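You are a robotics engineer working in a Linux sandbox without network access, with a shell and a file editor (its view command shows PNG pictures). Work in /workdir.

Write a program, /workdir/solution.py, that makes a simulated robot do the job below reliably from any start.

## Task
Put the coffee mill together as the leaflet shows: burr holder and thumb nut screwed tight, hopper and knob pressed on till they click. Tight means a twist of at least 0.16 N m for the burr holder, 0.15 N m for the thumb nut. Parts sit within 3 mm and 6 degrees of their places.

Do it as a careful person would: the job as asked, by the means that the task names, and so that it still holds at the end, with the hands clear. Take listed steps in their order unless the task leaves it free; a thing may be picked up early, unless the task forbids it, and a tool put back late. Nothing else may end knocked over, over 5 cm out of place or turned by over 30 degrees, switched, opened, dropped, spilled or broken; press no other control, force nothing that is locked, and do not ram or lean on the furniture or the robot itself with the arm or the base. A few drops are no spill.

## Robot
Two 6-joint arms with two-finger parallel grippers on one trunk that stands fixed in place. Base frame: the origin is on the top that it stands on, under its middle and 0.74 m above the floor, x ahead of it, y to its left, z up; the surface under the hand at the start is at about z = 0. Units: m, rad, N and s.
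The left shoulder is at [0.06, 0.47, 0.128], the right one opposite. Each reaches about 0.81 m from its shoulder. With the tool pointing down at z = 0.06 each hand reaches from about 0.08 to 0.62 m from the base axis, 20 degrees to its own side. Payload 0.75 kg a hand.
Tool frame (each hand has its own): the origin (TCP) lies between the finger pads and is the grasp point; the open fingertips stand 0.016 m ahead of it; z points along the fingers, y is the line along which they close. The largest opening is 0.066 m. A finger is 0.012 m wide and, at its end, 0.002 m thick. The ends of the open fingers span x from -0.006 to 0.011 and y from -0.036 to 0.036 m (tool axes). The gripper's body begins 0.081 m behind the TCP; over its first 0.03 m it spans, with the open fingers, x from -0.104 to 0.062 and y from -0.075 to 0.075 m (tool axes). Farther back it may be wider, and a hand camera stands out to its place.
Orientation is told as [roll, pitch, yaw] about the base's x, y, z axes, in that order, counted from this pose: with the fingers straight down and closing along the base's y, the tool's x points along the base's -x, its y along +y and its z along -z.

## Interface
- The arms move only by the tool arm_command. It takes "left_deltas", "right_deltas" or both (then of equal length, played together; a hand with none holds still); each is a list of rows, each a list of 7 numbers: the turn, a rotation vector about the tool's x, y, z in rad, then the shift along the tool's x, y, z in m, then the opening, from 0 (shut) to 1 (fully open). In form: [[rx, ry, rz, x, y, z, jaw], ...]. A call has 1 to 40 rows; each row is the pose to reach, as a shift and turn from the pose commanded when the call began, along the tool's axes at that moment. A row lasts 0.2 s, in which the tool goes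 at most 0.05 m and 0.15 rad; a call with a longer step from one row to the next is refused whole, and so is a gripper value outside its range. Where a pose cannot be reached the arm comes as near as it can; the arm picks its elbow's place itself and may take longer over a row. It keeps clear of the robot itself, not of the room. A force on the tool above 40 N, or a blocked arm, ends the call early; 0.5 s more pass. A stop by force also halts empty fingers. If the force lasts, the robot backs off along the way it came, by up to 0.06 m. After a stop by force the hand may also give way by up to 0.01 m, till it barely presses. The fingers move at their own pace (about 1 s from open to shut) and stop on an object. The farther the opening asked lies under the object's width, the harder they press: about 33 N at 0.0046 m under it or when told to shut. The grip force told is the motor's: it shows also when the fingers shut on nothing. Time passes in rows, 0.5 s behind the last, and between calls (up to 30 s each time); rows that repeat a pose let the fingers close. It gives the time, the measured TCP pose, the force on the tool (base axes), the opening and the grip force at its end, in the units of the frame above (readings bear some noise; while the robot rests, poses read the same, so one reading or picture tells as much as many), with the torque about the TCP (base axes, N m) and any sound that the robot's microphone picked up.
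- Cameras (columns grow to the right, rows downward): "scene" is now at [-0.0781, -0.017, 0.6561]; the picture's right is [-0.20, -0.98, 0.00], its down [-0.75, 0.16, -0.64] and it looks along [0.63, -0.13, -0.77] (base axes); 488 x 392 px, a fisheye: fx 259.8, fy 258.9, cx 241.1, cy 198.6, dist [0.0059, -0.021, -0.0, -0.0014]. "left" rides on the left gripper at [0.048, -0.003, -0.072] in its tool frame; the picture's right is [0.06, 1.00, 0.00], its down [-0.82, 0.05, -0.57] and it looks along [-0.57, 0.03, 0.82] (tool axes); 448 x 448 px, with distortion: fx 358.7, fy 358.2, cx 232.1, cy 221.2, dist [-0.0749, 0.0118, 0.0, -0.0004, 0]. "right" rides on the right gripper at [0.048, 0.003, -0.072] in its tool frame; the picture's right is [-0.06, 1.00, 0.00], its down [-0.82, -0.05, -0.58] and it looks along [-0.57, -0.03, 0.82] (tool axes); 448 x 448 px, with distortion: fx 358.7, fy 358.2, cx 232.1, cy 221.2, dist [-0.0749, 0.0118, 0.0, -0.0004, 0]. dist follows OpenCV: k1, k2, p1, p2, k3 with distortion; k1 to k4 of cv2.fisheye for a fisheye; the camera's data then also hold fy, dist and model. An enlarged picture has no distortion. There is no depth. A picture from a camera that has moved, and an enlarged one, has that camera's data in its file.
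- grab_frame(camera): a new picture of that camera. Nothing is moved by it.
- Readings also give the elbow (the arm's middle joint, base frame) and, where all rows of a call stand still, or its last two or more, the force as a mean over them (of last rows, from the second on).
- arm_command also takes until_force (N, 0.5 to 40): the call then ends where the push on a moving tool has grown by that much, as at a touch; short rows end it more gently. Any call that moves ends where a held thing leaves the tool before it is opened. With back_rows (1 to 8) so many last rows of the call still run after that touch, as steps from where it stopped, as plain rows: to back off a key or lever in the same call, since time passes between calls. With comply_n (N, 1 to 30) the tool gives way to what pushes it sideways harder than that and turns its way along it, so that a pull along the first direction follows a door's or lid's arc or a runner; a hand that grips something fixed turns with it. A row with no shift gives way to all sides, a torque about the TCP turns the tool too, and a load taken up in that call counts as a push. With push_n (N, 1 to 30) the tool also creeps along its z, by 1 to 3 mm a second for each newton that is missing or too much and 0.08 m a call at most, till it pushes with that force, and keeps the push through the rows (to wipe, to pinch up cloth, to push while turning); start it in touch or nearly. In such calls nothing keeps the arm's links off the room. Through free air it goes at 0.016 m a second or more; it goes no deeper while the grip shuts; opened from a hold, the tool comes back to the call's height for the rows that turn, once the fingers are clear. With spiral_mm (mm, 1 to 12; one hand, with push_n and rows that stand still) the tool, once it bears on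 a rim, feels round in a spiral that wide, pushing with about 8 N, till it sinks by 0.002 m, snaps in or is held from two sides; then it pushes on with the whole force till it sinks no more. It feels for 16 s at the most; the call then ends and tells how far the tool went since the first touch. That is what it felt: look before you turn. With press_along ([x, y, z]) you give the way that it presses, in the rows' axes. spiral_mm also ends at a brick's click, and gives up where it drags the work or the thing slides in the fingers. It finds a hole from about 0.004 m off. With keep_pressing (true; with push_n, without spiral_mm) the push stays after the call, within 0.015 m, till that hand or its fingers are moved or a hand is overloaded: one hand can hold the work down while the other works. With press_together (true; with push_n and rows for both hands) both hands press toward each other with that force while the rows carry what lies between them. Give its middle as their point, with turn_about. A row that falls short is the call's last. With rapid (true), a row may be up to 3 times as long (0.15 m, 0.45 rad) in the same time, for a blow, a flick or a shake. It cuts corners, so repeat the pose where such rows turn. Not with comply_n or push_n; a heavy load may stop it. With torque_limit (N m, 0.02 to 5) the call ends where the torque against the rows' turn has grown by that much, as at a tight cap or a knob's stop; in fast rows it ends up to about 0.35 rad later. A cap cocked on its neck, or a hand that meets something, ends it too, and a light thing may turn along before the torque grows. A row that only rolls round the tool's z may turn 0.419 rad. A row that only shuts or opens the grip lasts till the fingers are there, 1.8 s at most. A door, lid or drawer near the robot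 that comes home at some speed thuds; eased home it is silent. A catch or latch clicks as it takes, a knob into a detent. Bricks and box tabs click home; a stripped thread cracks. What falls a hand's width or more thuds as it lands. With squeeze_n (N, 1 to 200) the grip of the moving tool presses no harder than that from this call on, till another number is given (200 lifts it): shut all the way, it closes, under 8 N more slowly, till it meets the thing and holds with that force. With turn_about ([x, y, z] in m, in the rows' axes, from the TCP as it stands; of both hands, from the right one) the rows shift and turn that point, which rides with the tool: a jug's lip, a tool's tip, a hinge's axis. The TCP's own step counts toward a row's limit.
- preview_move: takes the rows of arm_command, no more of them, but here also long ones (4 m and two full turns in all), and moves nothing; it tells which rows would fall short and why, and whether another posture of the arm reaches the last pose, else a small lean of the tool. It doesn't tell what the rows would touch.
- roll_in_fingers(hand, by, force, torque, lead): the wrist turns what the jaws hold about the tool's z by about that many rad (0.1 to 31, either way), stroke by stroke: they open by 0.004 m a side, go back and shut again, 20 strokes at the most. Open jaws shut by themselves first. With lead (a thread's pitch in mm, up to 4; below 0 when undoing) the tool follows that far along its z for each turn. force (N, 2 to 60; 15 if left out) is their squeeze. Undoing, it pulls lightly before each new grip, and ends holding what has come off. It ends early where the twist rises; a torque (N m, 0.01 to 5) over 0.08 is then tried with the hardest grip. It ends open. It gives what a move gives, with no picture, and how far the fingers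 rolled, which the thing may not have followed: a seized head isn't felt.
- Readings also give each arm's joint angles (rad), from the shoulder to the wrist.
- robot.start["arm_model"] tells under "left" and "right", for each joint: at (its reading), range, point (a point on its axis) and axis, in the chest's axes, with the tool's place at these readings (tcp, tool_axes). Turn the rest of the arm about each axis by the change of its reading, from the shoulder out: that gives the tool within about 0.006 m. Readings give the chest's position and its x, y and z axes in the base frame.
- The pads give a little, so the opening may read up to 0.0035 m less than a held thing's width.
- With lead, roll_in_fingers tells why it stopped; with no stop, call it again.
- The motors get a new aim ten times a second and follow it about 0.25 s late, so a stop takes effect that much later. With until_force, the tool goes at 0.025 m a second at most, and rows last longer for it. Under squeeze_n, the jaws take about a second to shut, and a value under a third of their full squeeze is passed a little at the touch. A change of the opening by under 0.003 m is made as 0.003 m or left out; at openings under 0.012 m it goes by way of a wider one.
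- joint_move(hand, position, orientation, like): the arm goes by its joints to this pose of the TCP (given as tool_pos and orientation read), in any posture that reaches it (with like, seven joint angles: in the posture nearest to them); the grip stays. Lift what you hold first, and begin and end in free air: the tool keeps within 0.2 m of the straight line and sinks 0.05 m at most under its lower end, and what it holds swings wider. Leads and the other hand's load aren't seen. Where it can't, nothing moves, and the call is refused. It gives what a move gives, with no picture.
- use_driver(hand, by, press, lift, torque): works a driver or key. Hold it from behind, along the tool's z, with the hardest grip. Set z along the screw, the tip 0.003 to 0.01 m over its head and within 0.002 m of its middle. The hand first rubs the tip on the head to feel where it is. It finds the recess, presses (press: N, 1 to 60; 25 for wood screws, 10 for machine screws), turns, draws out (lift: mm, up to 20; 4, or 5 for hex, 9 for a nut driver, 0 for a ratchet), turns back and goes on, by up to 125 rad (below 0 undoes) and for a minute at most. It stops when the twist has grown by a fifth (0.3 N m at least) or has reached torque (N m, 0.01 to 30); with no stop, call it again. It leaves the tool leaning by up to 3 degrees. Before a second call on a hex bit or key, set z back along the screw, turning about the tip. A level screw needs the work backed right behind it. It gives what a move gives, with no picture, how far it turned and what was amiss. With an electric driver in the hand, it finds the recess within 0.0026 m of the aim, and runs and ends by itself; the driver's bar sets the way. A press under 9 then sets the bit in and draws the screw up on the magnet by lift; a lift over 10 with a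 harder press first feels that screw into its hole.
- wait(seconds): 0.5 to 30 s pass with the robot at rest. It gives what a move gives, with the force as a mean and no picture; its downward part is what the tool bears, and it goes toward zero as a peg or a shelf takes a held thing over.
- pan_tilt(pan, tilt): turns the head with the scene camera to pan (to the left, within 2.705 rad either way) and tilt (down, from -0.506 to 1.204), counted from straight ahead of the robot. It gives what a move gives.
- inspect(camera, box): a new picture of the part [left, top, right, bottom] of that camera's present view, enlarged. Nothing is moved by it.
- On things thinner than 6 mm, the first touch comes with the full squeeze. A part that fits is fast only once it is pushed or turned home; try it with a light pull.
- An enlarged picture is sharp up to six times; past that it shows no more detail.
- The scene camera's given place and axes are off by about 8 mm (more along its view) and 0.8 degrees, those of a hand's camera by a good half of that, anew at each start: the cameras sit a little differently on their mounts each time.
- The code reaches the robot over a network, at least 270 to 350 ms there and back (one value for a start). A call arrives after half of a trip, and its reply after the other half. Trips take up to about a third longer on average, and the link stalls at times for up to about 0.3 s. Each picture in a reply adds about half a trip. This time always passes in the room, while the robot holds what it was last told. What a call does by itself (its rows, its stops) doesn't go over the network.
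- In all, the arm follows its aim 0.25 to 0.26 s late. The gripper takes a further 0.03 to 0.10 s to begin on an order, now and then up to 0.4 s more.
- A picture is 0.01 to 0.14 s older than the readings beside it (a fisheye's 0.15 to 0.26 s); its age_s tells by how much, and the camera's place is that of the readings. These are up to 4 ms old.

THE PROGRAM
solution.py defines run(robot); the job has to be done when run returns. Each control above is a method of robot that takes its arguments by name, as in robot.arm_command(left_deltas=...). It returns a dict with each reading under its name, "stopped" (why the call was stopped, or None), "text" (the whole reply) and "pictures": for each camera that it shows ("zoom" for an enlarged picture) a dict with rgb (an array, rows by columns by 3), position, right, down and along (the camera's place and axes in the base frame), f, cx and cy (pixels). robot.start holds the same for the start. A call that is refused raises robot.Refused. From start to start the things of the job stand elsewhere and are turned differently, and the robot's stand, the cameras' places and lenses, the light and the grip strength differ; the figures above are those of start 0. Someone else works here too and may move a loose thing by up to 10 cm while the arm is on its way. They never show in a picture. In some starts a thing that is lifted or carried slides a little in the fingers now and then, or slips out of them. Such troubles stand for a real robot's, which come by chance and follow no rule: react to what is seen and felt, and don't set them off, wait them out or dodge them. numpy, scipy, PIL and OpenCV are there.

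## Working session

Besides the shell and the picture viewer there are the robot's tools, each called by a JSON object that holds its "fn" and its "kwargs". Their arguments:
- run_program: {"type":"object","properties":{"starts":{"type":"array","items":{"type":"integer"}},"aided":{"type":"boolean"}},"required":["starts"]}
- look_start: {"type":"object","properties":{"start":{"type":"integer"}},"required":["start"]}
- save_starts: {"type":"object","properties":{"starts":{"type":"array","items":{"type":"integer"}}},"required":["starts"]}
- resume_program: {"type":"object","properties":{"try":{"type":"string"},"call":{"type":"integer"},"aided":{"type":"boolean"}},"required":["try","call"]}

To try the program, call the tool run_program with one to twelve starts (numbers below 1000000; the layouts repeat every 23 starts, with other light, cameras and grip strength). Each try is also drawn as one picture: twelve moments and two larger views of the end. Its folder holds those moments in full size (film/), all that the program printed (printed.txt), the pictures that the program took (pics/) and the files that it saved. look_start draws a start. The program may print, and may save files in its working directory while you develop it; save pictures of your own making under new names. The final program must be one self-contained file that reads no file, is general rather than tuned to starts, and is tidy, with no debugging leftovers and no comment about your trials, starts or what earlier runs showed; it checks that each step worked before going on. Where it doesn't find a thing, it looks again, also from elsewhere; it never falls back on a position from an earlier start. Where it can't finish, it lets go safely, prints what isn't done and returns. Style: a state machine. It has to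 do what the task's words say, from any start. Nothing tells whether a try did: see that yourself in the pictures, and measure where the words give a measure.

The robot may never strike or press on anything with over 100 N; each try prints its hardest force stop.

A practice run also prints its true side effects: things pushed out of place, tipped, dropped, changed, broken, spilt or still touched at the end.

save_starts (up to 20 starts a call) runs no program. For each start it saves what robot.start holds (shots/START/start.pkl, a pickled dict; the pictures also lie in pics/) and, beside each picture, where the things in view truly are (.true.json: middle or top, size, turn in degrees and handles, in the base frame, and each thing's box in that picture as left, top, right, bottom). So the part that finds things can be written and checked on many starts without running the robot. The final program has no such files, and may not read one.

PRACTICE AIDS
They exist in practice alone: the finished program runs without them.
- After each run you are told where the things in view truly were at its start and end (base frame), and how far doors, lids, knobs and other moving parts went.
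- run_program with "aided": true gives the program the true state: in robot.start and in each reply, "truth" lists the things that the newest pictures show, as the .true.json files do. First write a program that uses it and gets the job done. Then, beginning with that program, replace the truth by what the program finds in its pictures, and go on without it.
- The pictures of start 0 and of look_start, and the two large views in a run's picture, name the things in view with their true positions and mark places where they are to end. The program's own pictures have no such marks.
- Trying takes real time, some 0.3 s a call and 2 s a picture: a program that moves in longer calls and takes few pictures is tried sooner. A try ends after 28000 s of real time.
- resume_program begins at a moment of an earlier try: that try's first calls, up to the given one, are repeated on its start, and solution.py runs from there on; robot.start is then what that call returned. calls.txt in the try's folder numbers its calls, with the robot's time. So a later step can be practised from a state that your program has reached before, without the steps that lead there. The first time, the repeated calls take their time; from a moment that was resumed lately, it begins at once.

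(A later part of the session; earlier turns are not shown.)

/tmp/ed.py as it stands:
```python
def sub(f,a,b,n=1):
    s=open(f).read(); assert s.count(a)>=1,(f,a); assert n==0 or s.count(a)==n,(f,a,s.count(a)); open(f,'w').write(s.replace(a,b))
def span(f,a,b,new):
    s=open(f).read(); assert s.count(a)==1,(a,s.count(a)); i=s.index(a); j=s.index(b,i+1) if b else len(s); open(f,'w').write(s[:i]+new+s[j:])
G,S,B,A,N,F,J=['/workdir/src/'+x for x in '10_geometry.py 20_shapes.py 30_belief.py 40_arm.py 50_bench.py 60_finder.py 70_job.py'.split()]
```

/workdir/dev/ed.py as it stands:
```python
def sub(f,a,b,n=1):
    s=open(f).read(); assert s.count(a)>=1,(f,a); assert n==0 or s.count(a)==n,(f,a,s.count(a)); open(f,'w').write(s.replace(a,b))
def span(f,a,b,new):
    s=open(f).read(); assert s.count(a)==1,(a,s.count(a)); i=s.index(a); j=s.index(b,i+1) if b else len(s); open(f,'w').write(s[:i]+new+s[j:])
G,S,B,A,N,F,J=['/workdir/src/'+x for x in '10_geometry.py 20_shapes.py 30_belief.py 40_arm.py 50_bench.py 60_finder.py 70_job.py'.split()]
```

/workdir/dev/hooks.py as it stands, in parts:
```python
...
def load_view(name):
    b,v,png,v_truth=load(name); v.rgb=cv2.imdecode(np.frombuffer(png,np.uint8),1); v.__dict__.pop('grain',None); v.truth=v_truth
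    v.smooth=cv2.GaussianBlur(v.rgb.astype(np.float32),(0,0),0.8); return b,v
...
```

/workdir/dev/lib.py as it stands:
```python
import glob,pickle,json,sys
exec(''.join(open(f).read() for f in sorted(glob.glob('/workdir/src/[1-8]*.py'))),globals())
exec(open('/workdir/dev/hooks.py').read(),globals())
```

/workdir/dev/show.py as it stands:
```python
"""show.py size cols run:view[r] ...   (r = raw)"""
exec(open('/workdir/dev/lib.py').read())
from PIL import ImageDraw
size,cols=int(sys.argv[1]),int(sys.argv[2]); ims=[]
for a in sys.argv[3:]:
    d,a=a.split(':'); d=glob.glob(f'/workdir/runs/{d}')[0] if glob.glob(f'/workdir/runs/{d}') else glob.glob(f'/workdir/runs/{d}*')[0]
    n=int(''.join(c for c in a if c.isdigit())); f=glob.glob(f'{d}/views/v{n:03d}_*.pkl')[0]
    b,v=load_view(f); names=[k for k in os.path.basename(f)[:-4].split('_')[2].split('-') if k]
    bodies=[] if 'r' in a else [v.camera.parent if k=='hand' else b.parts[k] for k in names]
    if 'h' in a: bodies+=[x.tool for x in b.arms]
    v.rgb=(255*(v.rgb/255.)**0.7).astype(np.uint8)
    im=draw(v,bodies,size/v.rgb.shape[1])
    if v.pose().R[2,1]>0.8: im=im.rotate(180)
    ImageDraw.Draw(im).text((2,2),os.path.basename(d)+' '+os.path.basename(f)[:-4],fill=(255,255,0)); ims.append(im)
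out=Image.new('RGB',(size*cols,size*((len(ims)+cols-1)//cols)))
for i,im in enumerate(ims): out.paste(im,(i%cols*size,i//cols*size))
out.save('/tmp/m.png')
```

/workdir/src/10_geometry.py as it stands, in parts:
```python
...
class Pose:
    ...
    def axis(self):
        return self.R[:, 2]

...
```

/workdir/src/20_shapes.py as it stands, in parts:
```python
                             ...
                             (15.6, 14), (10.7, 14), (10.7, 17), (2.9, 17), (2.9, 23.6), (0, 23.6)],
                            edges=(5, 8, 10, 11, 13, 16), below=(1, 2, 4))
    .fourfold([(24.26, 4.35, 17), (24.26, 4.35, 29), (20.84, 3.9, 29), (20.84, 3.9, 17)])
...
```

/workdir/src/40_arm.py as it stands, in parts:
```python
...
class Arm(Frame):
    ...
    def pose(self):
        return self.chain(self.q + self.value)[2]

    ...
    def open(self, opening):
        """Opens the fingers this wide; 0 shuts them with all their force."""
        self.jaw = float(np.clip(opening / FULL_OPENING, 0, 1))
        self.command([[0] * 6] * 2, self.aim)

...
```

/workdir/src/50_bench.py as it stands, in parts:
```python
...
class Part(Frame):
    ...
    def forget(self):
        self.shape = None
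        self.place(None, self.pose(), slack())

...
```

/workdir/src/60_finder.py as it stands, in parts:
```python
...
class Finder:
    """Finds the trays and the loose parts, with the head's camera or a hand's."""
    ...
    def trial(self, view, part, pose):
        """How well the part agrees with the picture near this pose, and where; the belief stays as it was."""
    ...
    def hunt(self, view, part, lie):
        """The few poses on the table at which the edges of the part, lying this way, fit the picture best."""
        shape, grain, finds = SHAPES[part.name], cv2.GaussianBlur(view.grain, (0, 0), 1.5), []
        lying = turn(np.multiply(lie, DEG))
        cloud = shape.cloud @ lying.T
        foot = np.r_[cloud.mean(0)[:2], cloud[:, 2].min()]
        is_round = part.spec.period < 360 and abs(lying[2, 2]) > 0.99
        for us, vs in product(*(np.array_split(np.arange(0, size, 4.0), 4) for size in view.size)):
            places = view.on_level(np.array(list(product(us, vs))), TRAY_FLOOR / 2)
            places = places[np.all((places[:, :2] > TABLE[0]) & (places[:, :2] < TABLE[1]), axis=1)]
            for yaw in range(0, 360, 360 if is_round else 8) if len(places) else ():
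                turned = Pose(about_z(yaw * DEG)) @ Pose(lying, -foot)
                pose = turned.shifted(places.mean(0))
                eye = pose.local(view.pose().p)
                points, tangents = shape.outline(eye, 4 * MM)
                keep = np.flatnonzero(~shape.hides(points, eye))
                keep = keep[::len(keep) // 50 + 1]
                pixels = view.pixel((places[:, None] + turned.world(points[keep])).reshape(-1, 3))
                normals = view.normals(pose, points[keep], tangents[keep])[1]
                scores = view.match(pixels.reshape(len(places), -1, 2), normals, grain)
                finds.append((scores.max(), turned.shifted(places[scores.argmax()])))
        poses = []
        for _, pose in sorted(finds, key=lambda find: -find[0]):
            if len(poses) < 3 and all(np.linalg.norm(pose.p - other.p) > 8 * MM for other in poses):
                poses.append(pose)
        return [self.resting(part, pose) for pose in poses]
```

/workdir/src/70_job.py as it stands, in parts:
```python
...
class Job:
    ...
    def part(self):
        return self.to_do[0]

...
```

```bash
cd /workdir; grep -E "^\[(252|281|28[0-2]) .*v[0-9]" runs/036_start3/log.txt | cut -c1-60; python3 dev/show.py 360 4 036_start0:66 036_start0:66r 036_start0:136 036_start0:137 036_start1:83r 036_start1:82 036_start3:$(grep -E "^\[252 .*v[0-9]" runs/036_start3/log.txt | sed 's/.* v\([0-9]*\)_.*/\1/')r 036_start3:88; sed -n '/^\[25[0-9]/,/^\[27[0-3]/p' runs/036_start0/log.txt | grep -E "RESULT|set down" | cut -c1-120 | head
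```

```text
[252  768.3]     v111_r 
[282  914.8]     v133_r 
[262  835.3] set down [102.1, -167.7, 5.6] lean [0.7, -0.0] yaw 164.6 F [-1.7, -4.9, 17.1] T [-0.76, -0.25, -0.15]
[267  847.4] RESULT jar True [ 102. -166.   36.] lean 0 truth [ 109. -168.   36.] 0
```

View /tmp/m.png

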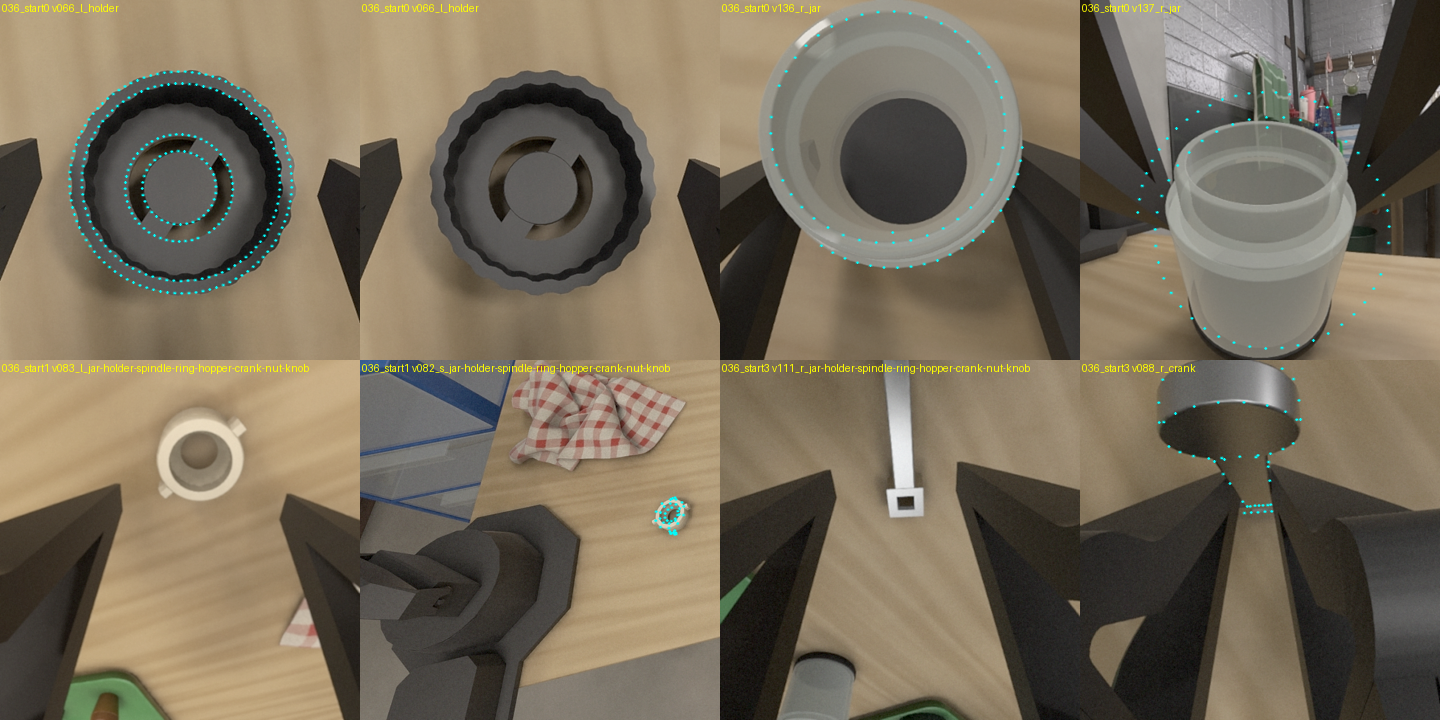

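```bash
cd /workdir; python3 - <<'E'
exec(open('dev/ed.py').read())
sub(S,"below=(1, 2, 4))","below=(1, 2))")
sub(F,"""        is_round = part.spec.period < 360 and abs(lying[2, 2]) > 0.99
""","""        period = 360 if abs(lying[2, 2]) < 0.99 else part.spec.period * (part.upset or part.name == 'crank')
""")
sub(F,"range(0, 360, 360 if is_round else 8)","range(0, period + 1, 8)")
E
cat > dev/t_hunt.py <<'E'
exec(open('/workdir/dev/lib.py').read())
for a in sys.argv[1:]:
    run,n,name=a.split(':'); b,v=load_view(glob.glob(f'runs/{run}/views/v{int(n):03d}_*.pkl')[0])
    f=Finder(b); part=b.parts[name]; part.forget(); part.upset=True; t=v.truth.get(name) or {}
    s=''; t0=time.time()
    for lie in ((0,0,0),*part.fall.lies):
        r=[]
        for p in f.hunt(v,part,lie):
            sc,q=f.trial(v,part,p); r.append((sc-0.05*p.axis@part.pose().axis,q))
        sc,q=max(r,key=lambda x:x[0]); s+=f' | {lie} {sc:.2f}@{q.p[0]*1e3:.0f},{q.p[1]*1e3:.0f} y{np.degrees(q.yaw):.0f}'
    print(a,v.camera.name,s,'truth',t.get('centre'),t.get('tilt'),t.get('yaw'),f'{time.time()-t0:.0f}s')
E
grep -E "RESULT ring" -B1 runs/036_start1/log.txt | grep -oE "v[0-9]+_l|RESULT.*" | head -12 | paste - - ; python3 dev/t_hunt.py 036_start1:83:ring 036_start1:82:ring 036_start1:72:ring 036_start0:65:holder 036_start0:66:holder 036_start0:63:holder
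```

```text
v025_l	RESULT ring True [ 98. 229.  11.] lean 0 truth [101. 228.  11.] 0
v032_l	RESULT ring False [103. 235.  24.] lean 88 truth [114. 235.  20.] 90
RESULT ring True [111. 230.  19.] lean 90 truth [114. 235.  20.] 90	v048_l
RESULT ring False [103. 236.  10.] lean 178 truth [105. 238.  42.] 179	RESULT ring True [103. 235.  11.] lean 0 truth [105. 238.  42.] 179
RESULT ring True [103. 235.  11.] lean 0 truth [105. 238.  42.] 179	RESULT ring False [103. 235.  11.] lean 0 truth [105. 238.  42.] 179
RESULT ring True [103. 235.  11.] lean 0 truth [105. 238.  42.] 179	RESULT ring True [103. 235.  11.] lean 0 truth [105. 238.  42.] 179
036_start1:83:ring left  | (0, 0, 0) 0.42@103,237 y128 | (90, 0, 0) 0.10@199,123 y-48 | (180, 0, 0) 0.48@104,237 y9 truth [0.105, 0.238, 0.042] 179 107.0 10s
036_start1:82:ring scene  | (0, 0, 0) 0.70@103,235 y136 | (90, 0, 0) 0.62@197,553 y-113 | (180, 0, 0) 0.54@104,235 y128 truth [0.105, 0.238, 0.042] 179 107.0 6s
036_start1:72:ring left  | (0, 0, 0) 0.39@104,238 y110 | (90, 0, 0) 0.26@97,235 y154 | (180, 0, 0) 0.54@103,237 y113 truth [0.105, 0.238, 0.042] 179 107.0 16s
036_start0:65:holder left  | (0, 0, 0) 0.41@100,233 y139 | (90, 0, 0) 0.33@90,236 y65 | (180, 0, 0) 0.60@100,232 y16 truth [0.106, 0.23, 0.015] 180 -45.0 12s
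036_start0:66:holder left  | (0, 0, 0) 0.33@101,231 y49 | (90, 0, 0) 0.26@113,232 y-46 | (180, 0, 0) 0.48@101,232 y168 truth [0.106, 0.23, 0.015] 180 -45.0 20s
036_start0:63:holder left  | (0, 0, 0) 0.37@152,188 y101 | (90, 0, 0) 0.11@120,130 y81 | (180, 0, 0) 0.55@152,188 y112 truth [0.157, 0.186, 0.015] 180 0.0 20s
```

```bash
cd /workdir; ls; wc -l src/*
```

```text
dev
pics
runs
shots
solution.py
src
src_028
src_029
src_030
start0
  109 src/10_geometry.py
  144 src/20_shapes.py
  344 src/30_belief.py
  272 src/40_arm.py
  393 src/50_bench.py
  170 src/60_finder.py
  464 src/70_job.py
 1896 total
```

```bash
cd /workdir; cat src/10_geometry* src/20_shapes*
```

```text
from contextlib import suppress
from dataclasses import dataclass
from enum import Enum
from functools import cached_property
from itertools import combinations, product

import cv2
import numpy as np
from scipy.spatial import ConvexHull, cKDTree
from scipy.spatial.transform import Rotation

MM = 1e-3
DEG = np.pi / 180
UP = np.array([0.0, 0.0, 1.0])
FINGERS_DOWN = np.diag([-1.0, 1.0, -1.0])


class Trouble(Exception):
    """A step did not work out."""


# ---------------------------------------------------------------- geometry

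def unit(v):
    v = np.asarray(v, float)
    return v / np.maximum(np.linalg.norm(v, axis=-1, keepdims=True), 1e-12)


def turn(vector):
    return Rotation.from_rotvec(np.asarray(vector, float)).as_matrix()


def turn_vector(R):
    return Rotation.from_matrix(R).as_rotvec()


def about_z(angle):
    return turn([0, 0, angle])


def wrap(angle, period=2 * np.pi):
    return (angle + period / 2) % period - period / 2


def bearing(v):
    return np.arctan2(v[1], v[0])


def level(angle):
    return np.array([np.cos(angle), np.sin(angle), 0.0])


def between(p, q, step):
    return np.linspace(p, q, int(np.linalg.norm(q - p) / step) + 2)


def turn_between(a, b):
    axis = np.cross(a, b)
    return turn(unit(axis) * np.arctan2(np.linalg.norm(axis), np.dot(a, b)))


class Pose:
    def __init__(self, R=np.eye(3), p=(0, 0, 0)):
        self.R, self.p = np.array(R, float), np.array(p, float)

    def __matmul__(self, other):
        return Pose(self.R @ other.R, self.world(other.p))

    def inverse(self):
        return Pose(self.R.T, -self.p @ self.R)

    def world(self, points):
        return np.asarray(points) @ self.R.T + self.p

    def local(self, points):
        return (np.asarray(points) - self.p) @ self.R

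    def shifted(self, by):
        return Pose(self.R, self.p + by)

    def towards(self, other, share):
        return Pose(turn(share * turn_vector(other.R @ self.R.T)) @ self.R, self.p + share * (other.p - self.p))

    def upright(self):
        return Pose(turn_between(self.axis, UP) @ self.R, self.p)

    @property
    def axis(self):
        return self.R[:, 2]

    @property
    def yaw(self):
        return bearing(self.R[:, 0])

    @property
    def lean(self):
        return np.arccos(np.clip(self.R[2, 2], -1, 1))


def hand_pose(point, yaw, pitch=0.0):
    """Fingers down, or raised by pitch towards yaw; the camera is on the side opposite to yaw."""
    return Pose(about_z(yaw) @ turn([0, -pitch, 0]) @ FINGERS_DOWN, point)


def level_pose(point, yaw, roll):
    """Fingers level and pointing towards yaw; without roll they close sideways and the camera is below."""
    return hand_pose(point, yaw, np.pi / 2) @ Pose(about_z(roll))


# ------------------------------------------------- shapes (given in mm)

def circle(r, z, step):
    """Points on a level circle, and its tangents there."""
    a = np.linspace(0, 2 * np.pi, max(10, int(2 * np.pi * r / step)), endpoint=False)
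    return np.c_[r * np.cos(a), r * np.sin(a), z + 0 * a], np.c_[-np.sin(a), np.cos(a), 0 * a]


class Shape:
    """A thing's edges, the solids that hide edges and a cloud of points on it, with z up from its foot."""

    def __init__(self):
        self.rings, self.cones, self.lines, self.faces, self.hulls = [], [], [], [], []
        self.cloud = np.zeros((0, 3))

    def lathe(self, profile, edges=(), below=(), x=0.0):
        """A turned body: its profile as (radius, height), the corners that show as edges, and those seen from below."""
        profile, at = np.array(profile, float) * MM, np.array([x * MM, 0, 0])
        self.rings += [(at, *profile[i], i in below) for i in edges + below]
        for a, b in zip(profile[:-1], profile[1:]):
            self.faces.append((at, *a, *b))
            if b[1] - a[1] > 2 * MM:
                self.cones.append((at, *a, *b))
            for r, z in between(a, b, 7 * MM):
                self.cloud = np.vstack([self.cloud, at + circle(r, z, 7 * MM)[0]])
        return self

    def path(self, points):
        points = np.array(points, float) * MM
        self.lines += list(zip(points[:-1], points[1:]))
        return self

    def fourfold(self, points):
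        """A path and its mirror images in x and y."""
        for signs in ((1, 1, 1), (1, -1, 1), (-1, 1, 1), (-1, -1, 1)):
            self.path(np.multiply(points, signs))
        return self

    def hull(self, points):
        points = np.array(points, float) * MM
        self.hulls.append(np.unique(ConvexHull(points).equations.round(7), axis=0))
        self.cloud = np.vstack([self.cloud] + [between(p, q, 10 * MM) for p, q in combinations(points, 2)])
        return self

    def box(self, xs, ys, zs, edges=True):
        self.hull([(x, y, z) for x in xs for y in ys for z in zs])
        if edges:
            corners = [(xs[0], ys[0]), (xs[1], ys[0]), (xs[1], ys[1]), (xs[0], ys[1])]
            for z in zs:
                self.path([(*c, z) for c in corners + corners[:1]])
            for c in corners:
                self.path([(*c, z) for z in zs])
        return self

    def outline(self, eye, step):
        """Points along the edges as seen from eye, and their tangents."""
        points, tangents, lines = [np.zeros((0, 3))], [np.zeros((0, 3))], list(self.lines)
        for at, r, z, from_below in self.rings:
            if eye[2] < z or not from_below:
                ring, along = circle(r, z, step)
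                points.append(at + ring)
                tangents.append(along)
        for at, r0, z0, r1, z1 in self.cones:
            d = eye - at
            c = (r0 + (r1 - r0) * (d[2] - z0) / (z1 - z0)) / max(np.hypot(d[0], d[1]), 1e-9)
            if abs(c) < 0.95:
                for a in bearing(d) + np.array([-1, 1]) * np.arccos(c):
                    lines.append((at + r0 * level(a) + z0 * UP, at + r1 * level(a) + z1 * UP))
        for p, q in lines:
            n = max(1, int(np.linalg.norm(q - p) / step))
            points.append(p + np.outer((np.arange(n) + 0.5) / n, q - p))
            tangents.append(np.tile(unit(q - p), (n, 1)))
        return np.vstack(points), np.vstack(tangents)

    def hides(self, points, eye):
        """Which of the points this shape hides from eye."""
        far = np.linalg.norm(eye - points, axis=1)
        rays = (eye - points) / far[:, None]
        hidden, near, skin = np.zeros(len(points), bool), 0.5 * MM, 0.03 * MM
        with np.errstate(all='ignore'):
            for at, r0, z0, r1, z1 in self.faces:
                (x, y, z), (dx, dy, dz) = (points - at).T, rays.T
                if abs(z1 - z0) < 1e-6:
                    t = (z0 - z) / dz
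                    r = np.hypot(x + t * dx, y + t * dy)
                    hidden |= (t > near) & (t < far) & (r > min(r0, r1)) & (r < max(r0, r1))
                    continue
                slope = (r1 - r0) / (z1 - z0)
                r, dr = r0 + slope * (z - z0) - np.sign(z1 - z0) * skin, slope * dz
                a, b, c = dx * dx + dy * dy - dr * dr, x * dx + y * dy - r * dr, x * x + y * y - r * r
                root = np.sqrt(b * b - a * c)
                for t in ((-b - root) / a, (-b + root) / a):
                    hidden |= (t > near) & (t < far) & (z + t * dz > min(z0, z1)) & (z + t * dz < max(z0, z1))
            for planes in self.hulls:
                slope = rays @ planes[:, :3].T
                t = -(points @ planes[:, :3].T + planes[:, 3] + skin) / slope
                enter, leave = np.where(slope < 0, t, -np.inf).max(1), np.where(slope >= 0, t, np.inf).min(1)
                hidden |= (leave > enter) & (leave > 0) & (enter < far)
        return hidden


def hand_shape(opening):
    """The gripper in its tool frame; the edges are those that its own camera sees."""
    shape = Shape().box((-25, 25), (-75, 75), (-115, -81), edges=False)
    shape.box((-104, 62), (-25, 25), (-115, -81), edges=False).box((-30, 30), (-30, 30), (-200, -115), edges=False)
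    for side in (-1, 1):
        def at(x, y, z):
            return x, side * (opening / MM / 2 + y), z
        shape.path([at(7.91, -0.07, 16), at(-1.91, -0.07, 16), at(-23.69, 5.99, -44)])
        shape.path([at(7.91, 2.13, 16), at(13.97, 15.01, -14)])
        shape.hull([at(x, y, 16.3) for x in (-2.2, 8.2) for y in (-0.3, 2.4)]
                   + [at(x, y, -60) for x in (-30, 24) for y in (7, 36)])
        shape.hull([at(x, y, z) for x in (-30, 32) for y in (9, 60) for z in (-81, -46)])
    return shape


OPEN_HAND = hand_shape(66 * MM)
SHAPES = {
    'jar': Shape().lathe([(0, 0), (30, 0), (30, 7), (29.15, 7), (29.15, 58.5), (24.5, 58.5), (24.5, 71.7),
                          (21.3, 71.7), (21.3, 58.5), (0, 58.5)], edges=(1, 2, 4, 7)),
    'holder': Shape().lathe([(0, 13), (10.7, 13), (15.6, 13), (25.6, 13), (25.6, 0), (28.7, 0), (28.7, 13),
                             (29.05, 13), (29.05, 17), (24.65, 17), (24.65, 29), (21.2, 29), (21.2, 17), (15.6, 17),
                             (15.6, 14), (10.7, 14), (10.7, 17), (2.9, 17), (2.9, 23.6), (0, 23.6)],
                            edges=(5, 8, 10, 11, 13, 16), below=(1, 2))
    .fourfold([(24.26, 4.35, 17), (24.26, 4.35, 29), (20.84, 3.9, 29), (20.84, 3.9, 17)])
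    .fourfold([(4, 9.9, 17), (4, 14.9, 17)]),
    'spindle': Shape().lathe([(0, 0), (12.55, 0), (12.55, 6), (11.2, 6), (5.85, 18), (5.3, 18), (5.3, 57.9),
                              (0, 57.9)], edges=(1, 2, 4, 6))
    .box((-3.4, 3.4), (-3.4, 3.4), (57.9, 70)).lathe([(2.9, 70), (2.9, 82), (1.9, 83), (0, 83)], edges=(2,)),
    'ring': Shape().lathe([(12.5, 0), (18.5, 0), (19.5, 2), (19.5, 22), (13.6, 22), (9.05, 16.2), (12.5, 0)],
                          edges=(1, 3, 4, 5), below=(0,))
    .fourfold([(19.2, 3.3, 11.1), (23.75, 3.3, 11.1), (23.75, 3.3, 3), (23.75, 1.75, 0), (23.75, 0, 0)])
    .fourfold([(23.75, 3.3, 11.1), (23.75, 0, 11.1)])
    .box((19, 23.75), (-3.3, 3.3), (3, 11.1), edges=False).box((-23.75, -19), (-3.3, 3.3), (3, 11.1), edges=False),
    'hopper': Shape().lathe([(25.7, 0), (29.15, 0), (29.15, 50), (25.7, 50), (25.7, 0)], edges=(1, 2, 3), below=(0,))
    .lathe([(6.5, 42), (10.3, 42), (10.3, 50), (6.5, 50), (6.5, 42)], edges=(2, 3), below=(0, 1)),
    'crank': Shape().box((-9.5, 9.5), (-9.5, 9.5), (0, 12)).box((9.5, 70), (-5.25, 5.25), (0, 6))
    .fourfold([(0, 3.7, 12), (3.7, 3.7, 12), (3.7, 0, 12)])
    .lathe([(0, 0), (10.95, 0), (10.95, 6.2), (4.05, 6.2), (4.05, 25), (2.7, 25.9), (0, 26)], edges=(1, 2, 5), x=79.6),
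    'nut': Shape().lathe([(0, 0), (11.9, 0), (11.9, 14.2), (7.9, 18), (0, 18)], edges=(1, 2, 3)),
    'knob': Shape().lathe([(0, 0), (9.9, 0), (13.8, 20.5), (13.55, 28), (8.1, 33), (0, 33)], edges=(1, 2, 3, 4)),
}
```

```bash
cd /workdir; cat src/30_belief*
```

```text
# ------------------------------------------------- what is known of poses

def slack(across=0.0, along=0.0, lean=0.0, spin=0.0):
    """Standard deviations of a pose in mm and degrees, across and along its parent's z."""
    return np.array([across * MM, across * MM, along * MM, lean * DEG, lean * DEG, spin * DEG])


class Frame:
    """A pose in its parent's axes. The belief holds how far it may be off."""

    def __init__(self, belief, parent, local, doubt, shape=None):
        self.belief, self.shape, self.slot = belief, shape, belief.enrol(self)
        self.place(parent, local, doubt)

    def place(self, parent, local, doubt):
        self.parent, self.value = parent, local
        self.belief.cov[self.slot, :] = self.belief.cov[:, self.slot] = 0
        self.loosen(doubt)

    def attach(self, parent, doubt):
        self.place(parent, parent.pose().inverse() @ self.pose() if parent else self.pose(), doubt)

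    def loosen(self, doubt):
        self.belief.cov[self.slot, self.slot] += np.diag(np.square(doubt))

    def tie(self, local, doubt):
        """Takes in that the frame is known to lie at this pose; all that was measured with it follows."""
        information, miss = np.zeros(len(self.belief.cov)), np.zeros(len(self.belief.cov))
        information[self.slot] = 1 / np.square(doubt)
        miss[self.slot] = np.r_[local.p - self.value.p, turn_vector(local.R @ self.value.R.T)]
        self.belief.cov = self.belief.step(np.diag(information), information * miss, 0 * miss)[1]

    def pose(self):
        return self.parent.pose() @ self.value if self.parent else self.value

    def nudge(self, step):
        self.value = Pose(turn(step[3:]) @ self.value.R, self.value.p + step[:3])

    def twists(self):
        axes = self.parent.pose().R if self.parent else np.eye(3)
        return np.block([[axes, np.cross(self.pose().p, axes.T).T], [np.zeros((3, 3)), axes]])

    def motion(self):
        """How the frame moves (shift at the base's origin, turn) with each unknown of the belief."""
        motion = self.parent.motion() if self.parent else np.zeros((6, len(self.belief.cov)))
        motion[:, self.slot] = self.twists()
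        return motion


class Belief:
    """A Kalman filter over joint offsets, camera mounts and the poses of the parts."""

    def __init__(self):
        self.frames, self.cov = [], np.zeros((0, 0))

    def enrol(self, frame):
        self.frames.append(frame)
        self.cov = np.pad(self.cov, (0, 6))
        return slice(len(self.cov) - 6, len(self.cov))

    def snapshot(self):
        return [f.value for f in self.frames], self.cov.copy()

    def restore(self, snapshot):
        for frame, value in zip(self.frames, snapshot[0]):
            frame.value = value
        self.cov = snapshot[1].copy()

    def nudge(self, step):
        for frame in self.frames:
            if step[frame.slot].any():
                frame.nudge(step[frame.slot])

    def step(self, information, pull, moved):
        """One Gauss-Newton step from the offset moved; gives the new offset and its covariance."""
        cov = np.linalg.solve(np.eye(len(self.cov)) + self.cov @ information, self.cov)
        offset = cov @ (pull + information @ moved)
        self.nudge(offset - moved)
        return offset, (cov + cov.T) / 2

    def bodies(self):
        return [f for f in self.frames if f.shape is not None]


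# ------------------------------------------------------------- pictures

FINEST_PIXEL = 0.2 * MM
LEAST_AGREEMENT, GOOD_AGREEMENT, PLAIN_AGREEMENT = 0.5, 0.68, 0.86


def double_angle(normals):
    x, y = normals.T
    return np.c_[x * x - y * y, 2 * x * y].astype(np.float32)


class View:
    """One picture, taken by a camera whose pose is a frame of the belief."""

    def __init__(self, picture, camera, aim=np.eye(3)):
        self.camera, self.belief, self.aim = camera, camera.belief, Pose(aim)
        self.rgb = np.asarray(picture['rgb'])
        self.smooth = cv2.GaussianBlur(self.rgb.astype(np.float32), (0, 0), 0.8)
        self.focal = np.array([picture['f'], picture.get('fy', picture['f'])])
        self.centre = np.array([picture['cx'], picture['cy']])
        self.dist = np.array(picture.get('dist', np.zeros(5)), float)
        self.fisheye = picture.get('model') == 'fisheye'
        self.size = np.array(self.rgb.shape[1::-1])

    def pose(self):
        return self.camera.pose() @ self.aim

    def project(self, points):
        k = self.dist
        if self.fisheye:
            r = np.maximum(np.hypot(points[:, 0], points[:, 1]), 1e-9)
            a = np.arctan2(r, points[:, 2])
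            xy = points[:, :2] * (a * np.polyval([*k[3::-1], 1], a * a) / r)[:, None]
        else:
            xy = np.clip(points[:, :2] / np.maximum(points[:, 2:], 1e-4), -1.5, 1.5)
            (x, y), s = xy.T, (xy * xy).sum(1)
            xy = xy * (1 + k[0] * s + k[1] * s * s)[:, None] + np.c_[
                2 * k[2] * x * y + k[3] * (s + 2 * x * x), k[2] * (s + 2 * y * y) + 2 * k[3] * x * y]
        return xy * self.focal + self.centre

    def pixel(self, points):
        return self.project(self.pose().local(np.atleast_2d(points)))

    def on_level(self, pixels, z):
        """The points at height z that these pixels show."""
        goal = (np.atleast_2d(pixels) - self.centre) / self.focal
        rays = np.c_[goal, np.ones(len(goal))]
        for _ in range(12):
            rays[:, :2] += goal - (self.project(rays) - self.centre) / self.focal
        pose = self.pose()
        rays = rays @ pose.R.T
        return pose.p + rays * ((z - pose.p[2]) / np.minimum(rays[:, 2:], -1e-3))

    def inside(self, pixels, margin=3):
        return np.all((pixels > margin) & (pixels < self.size - 1 - margin), axis=-1)

    def sample(self, pixels, image=None):
        pixels = pixels.astype(np.float32)
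        return cv2.remap(self.smooth if image is None else image, pixels[..., 0], pixels[..., 1], cv2.INTER_LINEAR,
                         borderMode=cv2.BORDER_REPLICATE)

    def hidden(self, points, skip=None):
        eye, hidden = self.pose().p, np.zeros(len(points), bool)
        for body in self.belief.bodies():
            if body is not skip and not hidden.all():
                pose = body.pose()
                hidden[~hidden] = body.shape.hides(pose.local(points[~hidden]), pose.local(eye))
        return hidden

    def normals(self, pose, points, tangents):
        """Where these edge points of a thing at this pose lie in the picture, and the edges' normals there."""
        pixels = self.pixel(pose.world(points))
        along = unit(self.pixel(pose.world(points + 1e-5 * tangents)) - pixels)
        return pixels, np.c_[-along[:, 1], along[:, 0]]

    def edges(self, body, spacing=4.0):
        """The body's visible edge points: in its own frame, as pixels, and their normals in the picture."""
        pose = body.pose()
        eye = pose.local(self.pose().p)
        points, tangents = body.shape.outline(eye, spacing * np.linalg.norm(eye) / self.focal[0])
        foreshortened = np.linalg.norm(np.cross(tangents, unit(points - eye)), axis=1)
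        keep = self.inside(self.pixel(pose.world(points))) & (np.diff(np.ceil(np.cumsum(foreshortened)), prepend=0) > 0)
        if body is not self.camera.parent:
            keep[keep] = ~self.hidden(pose.world(points[keep]))
        return points[keep], *self.normals(pose, points[keep], tangents[keep])

    def share_shown(self, body):
        """How much of the body is in the picture and not behind another one."""
        points = body.pose().world(body.shape.cloud[::3])
        return np.mean(self.inside(self.pixel(points)) & ~self.hidden(points, body))

    def colour(self, body):
        """The median colour inside the body's outline."""
        pose = body.pose()
        cloud = pose.world(body.shape.cloud)
        corners = self.pixel(cloud)
        pixels = np.array(list(product(*np.linspace(corners.min(0), corners.max(0), 30).T)))
        behind = self.on_level(pixels, cloud[:, 2].min() - 1 * MM)
        within = body.shape.hides(pose.local(behind), pose.local(self.pose().p))
        return np.median(self.sample(pixels[within][None])[0], axis=0)

    def nearest_edges(self, pixels, normals, reach):
        """Along each normal: how far off the nearest clear edge lies, and how clear it is (0 to 1)."""
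        s = np.arange(-np.ceil(reach) - 2, np.ceil(reach) + 2.1, 0.5)
        along = np.c_[normals[:, 1], -normals[:, 0]]
        strip = sum(self.sample((pixels + k * along)[:, None] + s[:, None] * normals[:, None]) for k in (-1.3, 0, 1.3))
        slope, s = np.linalg.norm(strip[:, 2:] - strip[:, :-2], axis=2), s[1:-1]
        contrast = slope / (np.linalg.norm(strip[:, 1:-1], axis=2) + 75)
        contrast[:, [0, -1]] = 0
        contrast[:, 1:-1] *= (slope[:, 1:-1] >= slope[:, :-2]) & (slope[:, 1:-1] > slope[:, 2:])
        merit = np.minimum(contrast, 0.06) * np.exp(-0.5 * (s / (0.7 * reach)) ** 2)
        k, i = np.arange(len(pixels)), np.clip(merit.argmax(1), 1, len(s) - 2)
        a, b, c = slope[k, i - 1], slope[k, i], slope[k, i + 1]
        offset = s[i] + 0.5 * np.clip(0.5 * (a - c) / np.minimum(a - 2 * b + c, -1e-6), -1, 1)
        return offset, np.clip((contrast[k, i] - 0.012) / 0.035, 0, 1)

    def sensitivity(self, body, points, normals):
        """How each point moves along its normal in the picture with each unknown of the belief."""
        pose = self.pose()
        pixels = self.project(pose.local(points))
        d = np.stack([((self.project(pose.local(points + 1e-5 * e)) - pixels) * normals).sum(1) / 1e-5
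                      for e in np.eye(3)], 1)
        return pixels, np.c_[d, np.cross(points, d)] @ (body.motion() - self.camera.motion())

    def fit(self, bodies, start=None, reaches=(4, 3, 2, 1.5), noise=1.6):
        """Corrects the belief till the bodies' edges lie on the picture's edges."""
        belief = self.belief
        moved, cov = np.zeros(len(belief.cov)) if start is None else start, belief.cov
        for reach in reaches:
            matches = []
            for body in bodies:
                points, pixels, normals = self.edges(body)
                if len(points) >= 6:
                    offset, clear = self.nearest_edges(pixels, normals, reach)
                    matches.append((body, points, pixels + offset[:, None] * normals, normals, clear))
            for _ in range(3 if matches else 0):
                information, pull = 0, 0
                for body, points, goals, normals, clear in matches:
                    pixels, J = self.sensitivity(body, body.pose().world(points), normals)
                    miss = ((goals - pixels) * normals).sum(1)
                    weight = clear / (1 + (miss / (0.4 * reach)) ** 2) ** 2 / noise ** 2
                    # A shape is never exact: its outline may be a little too large or shifted as a whole.
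                    bias = np.c_[0.005 * ((pixels - pixels.mean(0)) * normals).sum(1), 0.25 * normals]
                    leak = np.linalg.solve(np.eye(3) + bias.T * weight @ bias, bias.T * weight)
                    gain = J.T * weight - J.T * weight @ bias @ leak
                    information, pull = information + gain @ J, pull + gain @ miss
                moved, cov = belief.step(information, pull, moved)
        belief.cov = cov

    def agreement(self, body):
        """The share of the body's visible edges that the picture shows."""
        _, pixels, normals = self.edges(body)
        if len(pixels) < 10:
            return 0.0
        offset, clear = self.nearest_edges(pixels, normals, 2)
        return float(np.mean(np.minimum(2 * clear, 1) * (np.abs(offset) < 1.1)))

    @cached_property
    def grain(self):
        """For each pixel, the direction of the edge there (as a doubled angle) times its clearness."""
        image = cv2.GaussianBlur(self.smooth, (0, 0), 0.7)
        gx, gy = cv2.Sobel(image, cv2.CV_32F, 1, 0) / 8, cv2.Sobel(image, cv2.CV_32F, 0, 1) / 8
        doubled = np.dstack([(gx * gx - gy * gy).sum(2), 2 * (gx * gy).sum(2)])
        power = np.linalg.norm(doubled, axis=2) + 1e-9
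        gain = np.tanh(np.sqrt(power) / (np.linalg.norm(image, axis=2) + 25) / 0.05) / power
        return cv2.GaussianBlur(doubled * gain[..., None], (0, 0), 1.0)

    def match(self, pixels, normals, grain):
        """How well edges with these normals fit the picture, for each row of pixels."""
        found = self.sample(pixels, grain) * self.inside(pixels)[..., None]
        return np.einsum('rpk,pk->r', found, double_angle(normals)) / len(normals)

    def match_map(self, pixels, normals, radius):
        """How well edges with these normals fit the picture, for each shift up to radius."""
        a, b = (np.pad(self.grain[..., k], radius) for k in (0, 1))
        score = np.zeros((2 * radius + 1,) * 2, np.float32)
        for (u, v), (cos, sin) in zip(np.round(pixels).astype(int), double_angle(normals)):
            window = np.s_[v:v + 2 * radius + 1, u:u + 2 * radius + 1]
            score += cos * a[window] + sin * b[window]
        return score / len(pixels)

    def seek(self, body, tries=4):
        """Searches the picture for the body as far as the belief leaves open; gives the agreement found."""
        belief, start = self.belief, self.belief.snapshot()
        points, _, normals = self.edges(body, 3.0)
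        if len(points) < 10:
            return 0.0

        def middle():
            pixels, J = self.sensitivity(body, np.tile(body.pose().world(points.mean(0)), (2, 1)), np.eye(2))
            return pixels[0], J

        # The outline deforms (tried mode by mode) and shifts as a whole (searched by correlation).
        values, vectors = np.linalg.eigh(belief.cov)
        root, shift = vectors * np.sqrt(np.maximum(values, 0)), middle()[1]
        deformation = self.sensitivity(body, body.pose().world(points), normals)[1] - normals @ shift
        _, sizes, modes = np.linalg.svd(deformation @ root / np.sqrt(len(points)), full_matrices=False)
        counts, modes = np.minimum((1.4 * sizes[:3] + 0.3).astype(int), (12, 3, 1)), modes[:3] @ root.T
        rest = belief.cov - modes.T * (1 - 1 / np.maximum(counts, 1) ** 2) @ modes
        spread = shift @ rest @ shift.T + np.eye(2)
        radius = int(np.clip(3.5 * np.sqrt(np.linalg.eigvalsh(spread)[-1]), 4, 140))
        shifts = np.stack(np.meshgrid(*[np.arange(-radius, radius + 1)] * 2), -1)
        unlikely, candidates = (shifts @ np.linalg.inv(spread) * shifts).sum(-1), []
        for amounts in map(np.array, product(*(np.linspace(-2.4, 2.4, 2 * n + 1) if n else [0.0] for n in counts))):
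            if amounts @ amounts < 8:
                belief.nudge(amounts @ modes)
                _, pixels, normals = self.edges(body, 4.0)
                if len(pixels) >= 10:
                    score = self.match_map(pixels, normals, radius) - 0.004 * (unlikely + amounts @ amounts)
                    best = np.unravel_index(score.argmax(), score.shape)
                    candidates.append((score[best], amounts @ modes, shifts[best]))
                belief.restore(start)
        agreement, found = 0.0, start
        for _, step, offset in sorted(candidates, key=lambda candidate: -candidate[0])[:tries]:
            belief.nudge(step)
            goal = middle()[0] + offset
            for _ in range(2):
                now, shift = middle()
                move = rest @ shift.T @ np.linalg.solve(spread, goal - now)
                belief.nudge(move)
                step = step + move
            self.fit([body], start=step)
            agreement, found = max((agreement, found), (self.agreement(body), belief.snapshot()), key=lambda r: r[0])
            belief.restore(start)
            if agreement > PLAIN_AGREEMENT:
                break
        belief.restore(found)
        return agreement


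def picture_pose(picture):
    axes = np.c_[picture['right'], picture['down'], picture['along']]
    return Pose(Rotation.from_matrix(axes).as_matrix(), picture['position'])


class Camera(Frame):
    """A camera on its mount. carrier is what it rides on, as the robot reads it."""

    def __init__(self, belief, link, name, parent, carrier, picture, doubt):
        self.link, self.name, self.lens, self.carrier = link, name, picture, carrier
        self.nominal = carrier.inverse() @ picture_pose(picture)
        super().__init__(belief, parent, self.nominal, doubt)

    def look(self, points=None, margin=0.0):
        """A new picture; with points, enlarged to show them and a margin (m) around."""
        if points is not None:
            whole = View(self.lens, self)
            pixels, depth = whole.pixel(points), np.linalg.norm(points - self.pose().p, axis=1).min()
            scale = whole.focal[0] / depth
            share = max(*((np.ptp(pixels, axis=0) + 2 * margin * scale) / whole.size), scale * FINEST_PIXEL, 1 / 6)
            if share < 0.8:
                half = share * whole.size / 2
                middle = np.clip((pixels.min(0) + pixels.max(0)) / 2, half, whole.size - half)
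                box = [int(v) for v in (*(middle - half), *(middle + half))]
                picture = self.link.call('inspect', camera=self.name, box=box)['pictures']['zoom']
                aim = (self.carrier @ self.nominal).R.T @ picture_pose(picture).R
                return View(picture, self, aim if np.linalg.norm(turn_vector(aim)) > 0.7 * DEG else np.eye(3))
        return View(self.link.call('grab_frame', camera=self.name)['pictures'][self.name], self)
```

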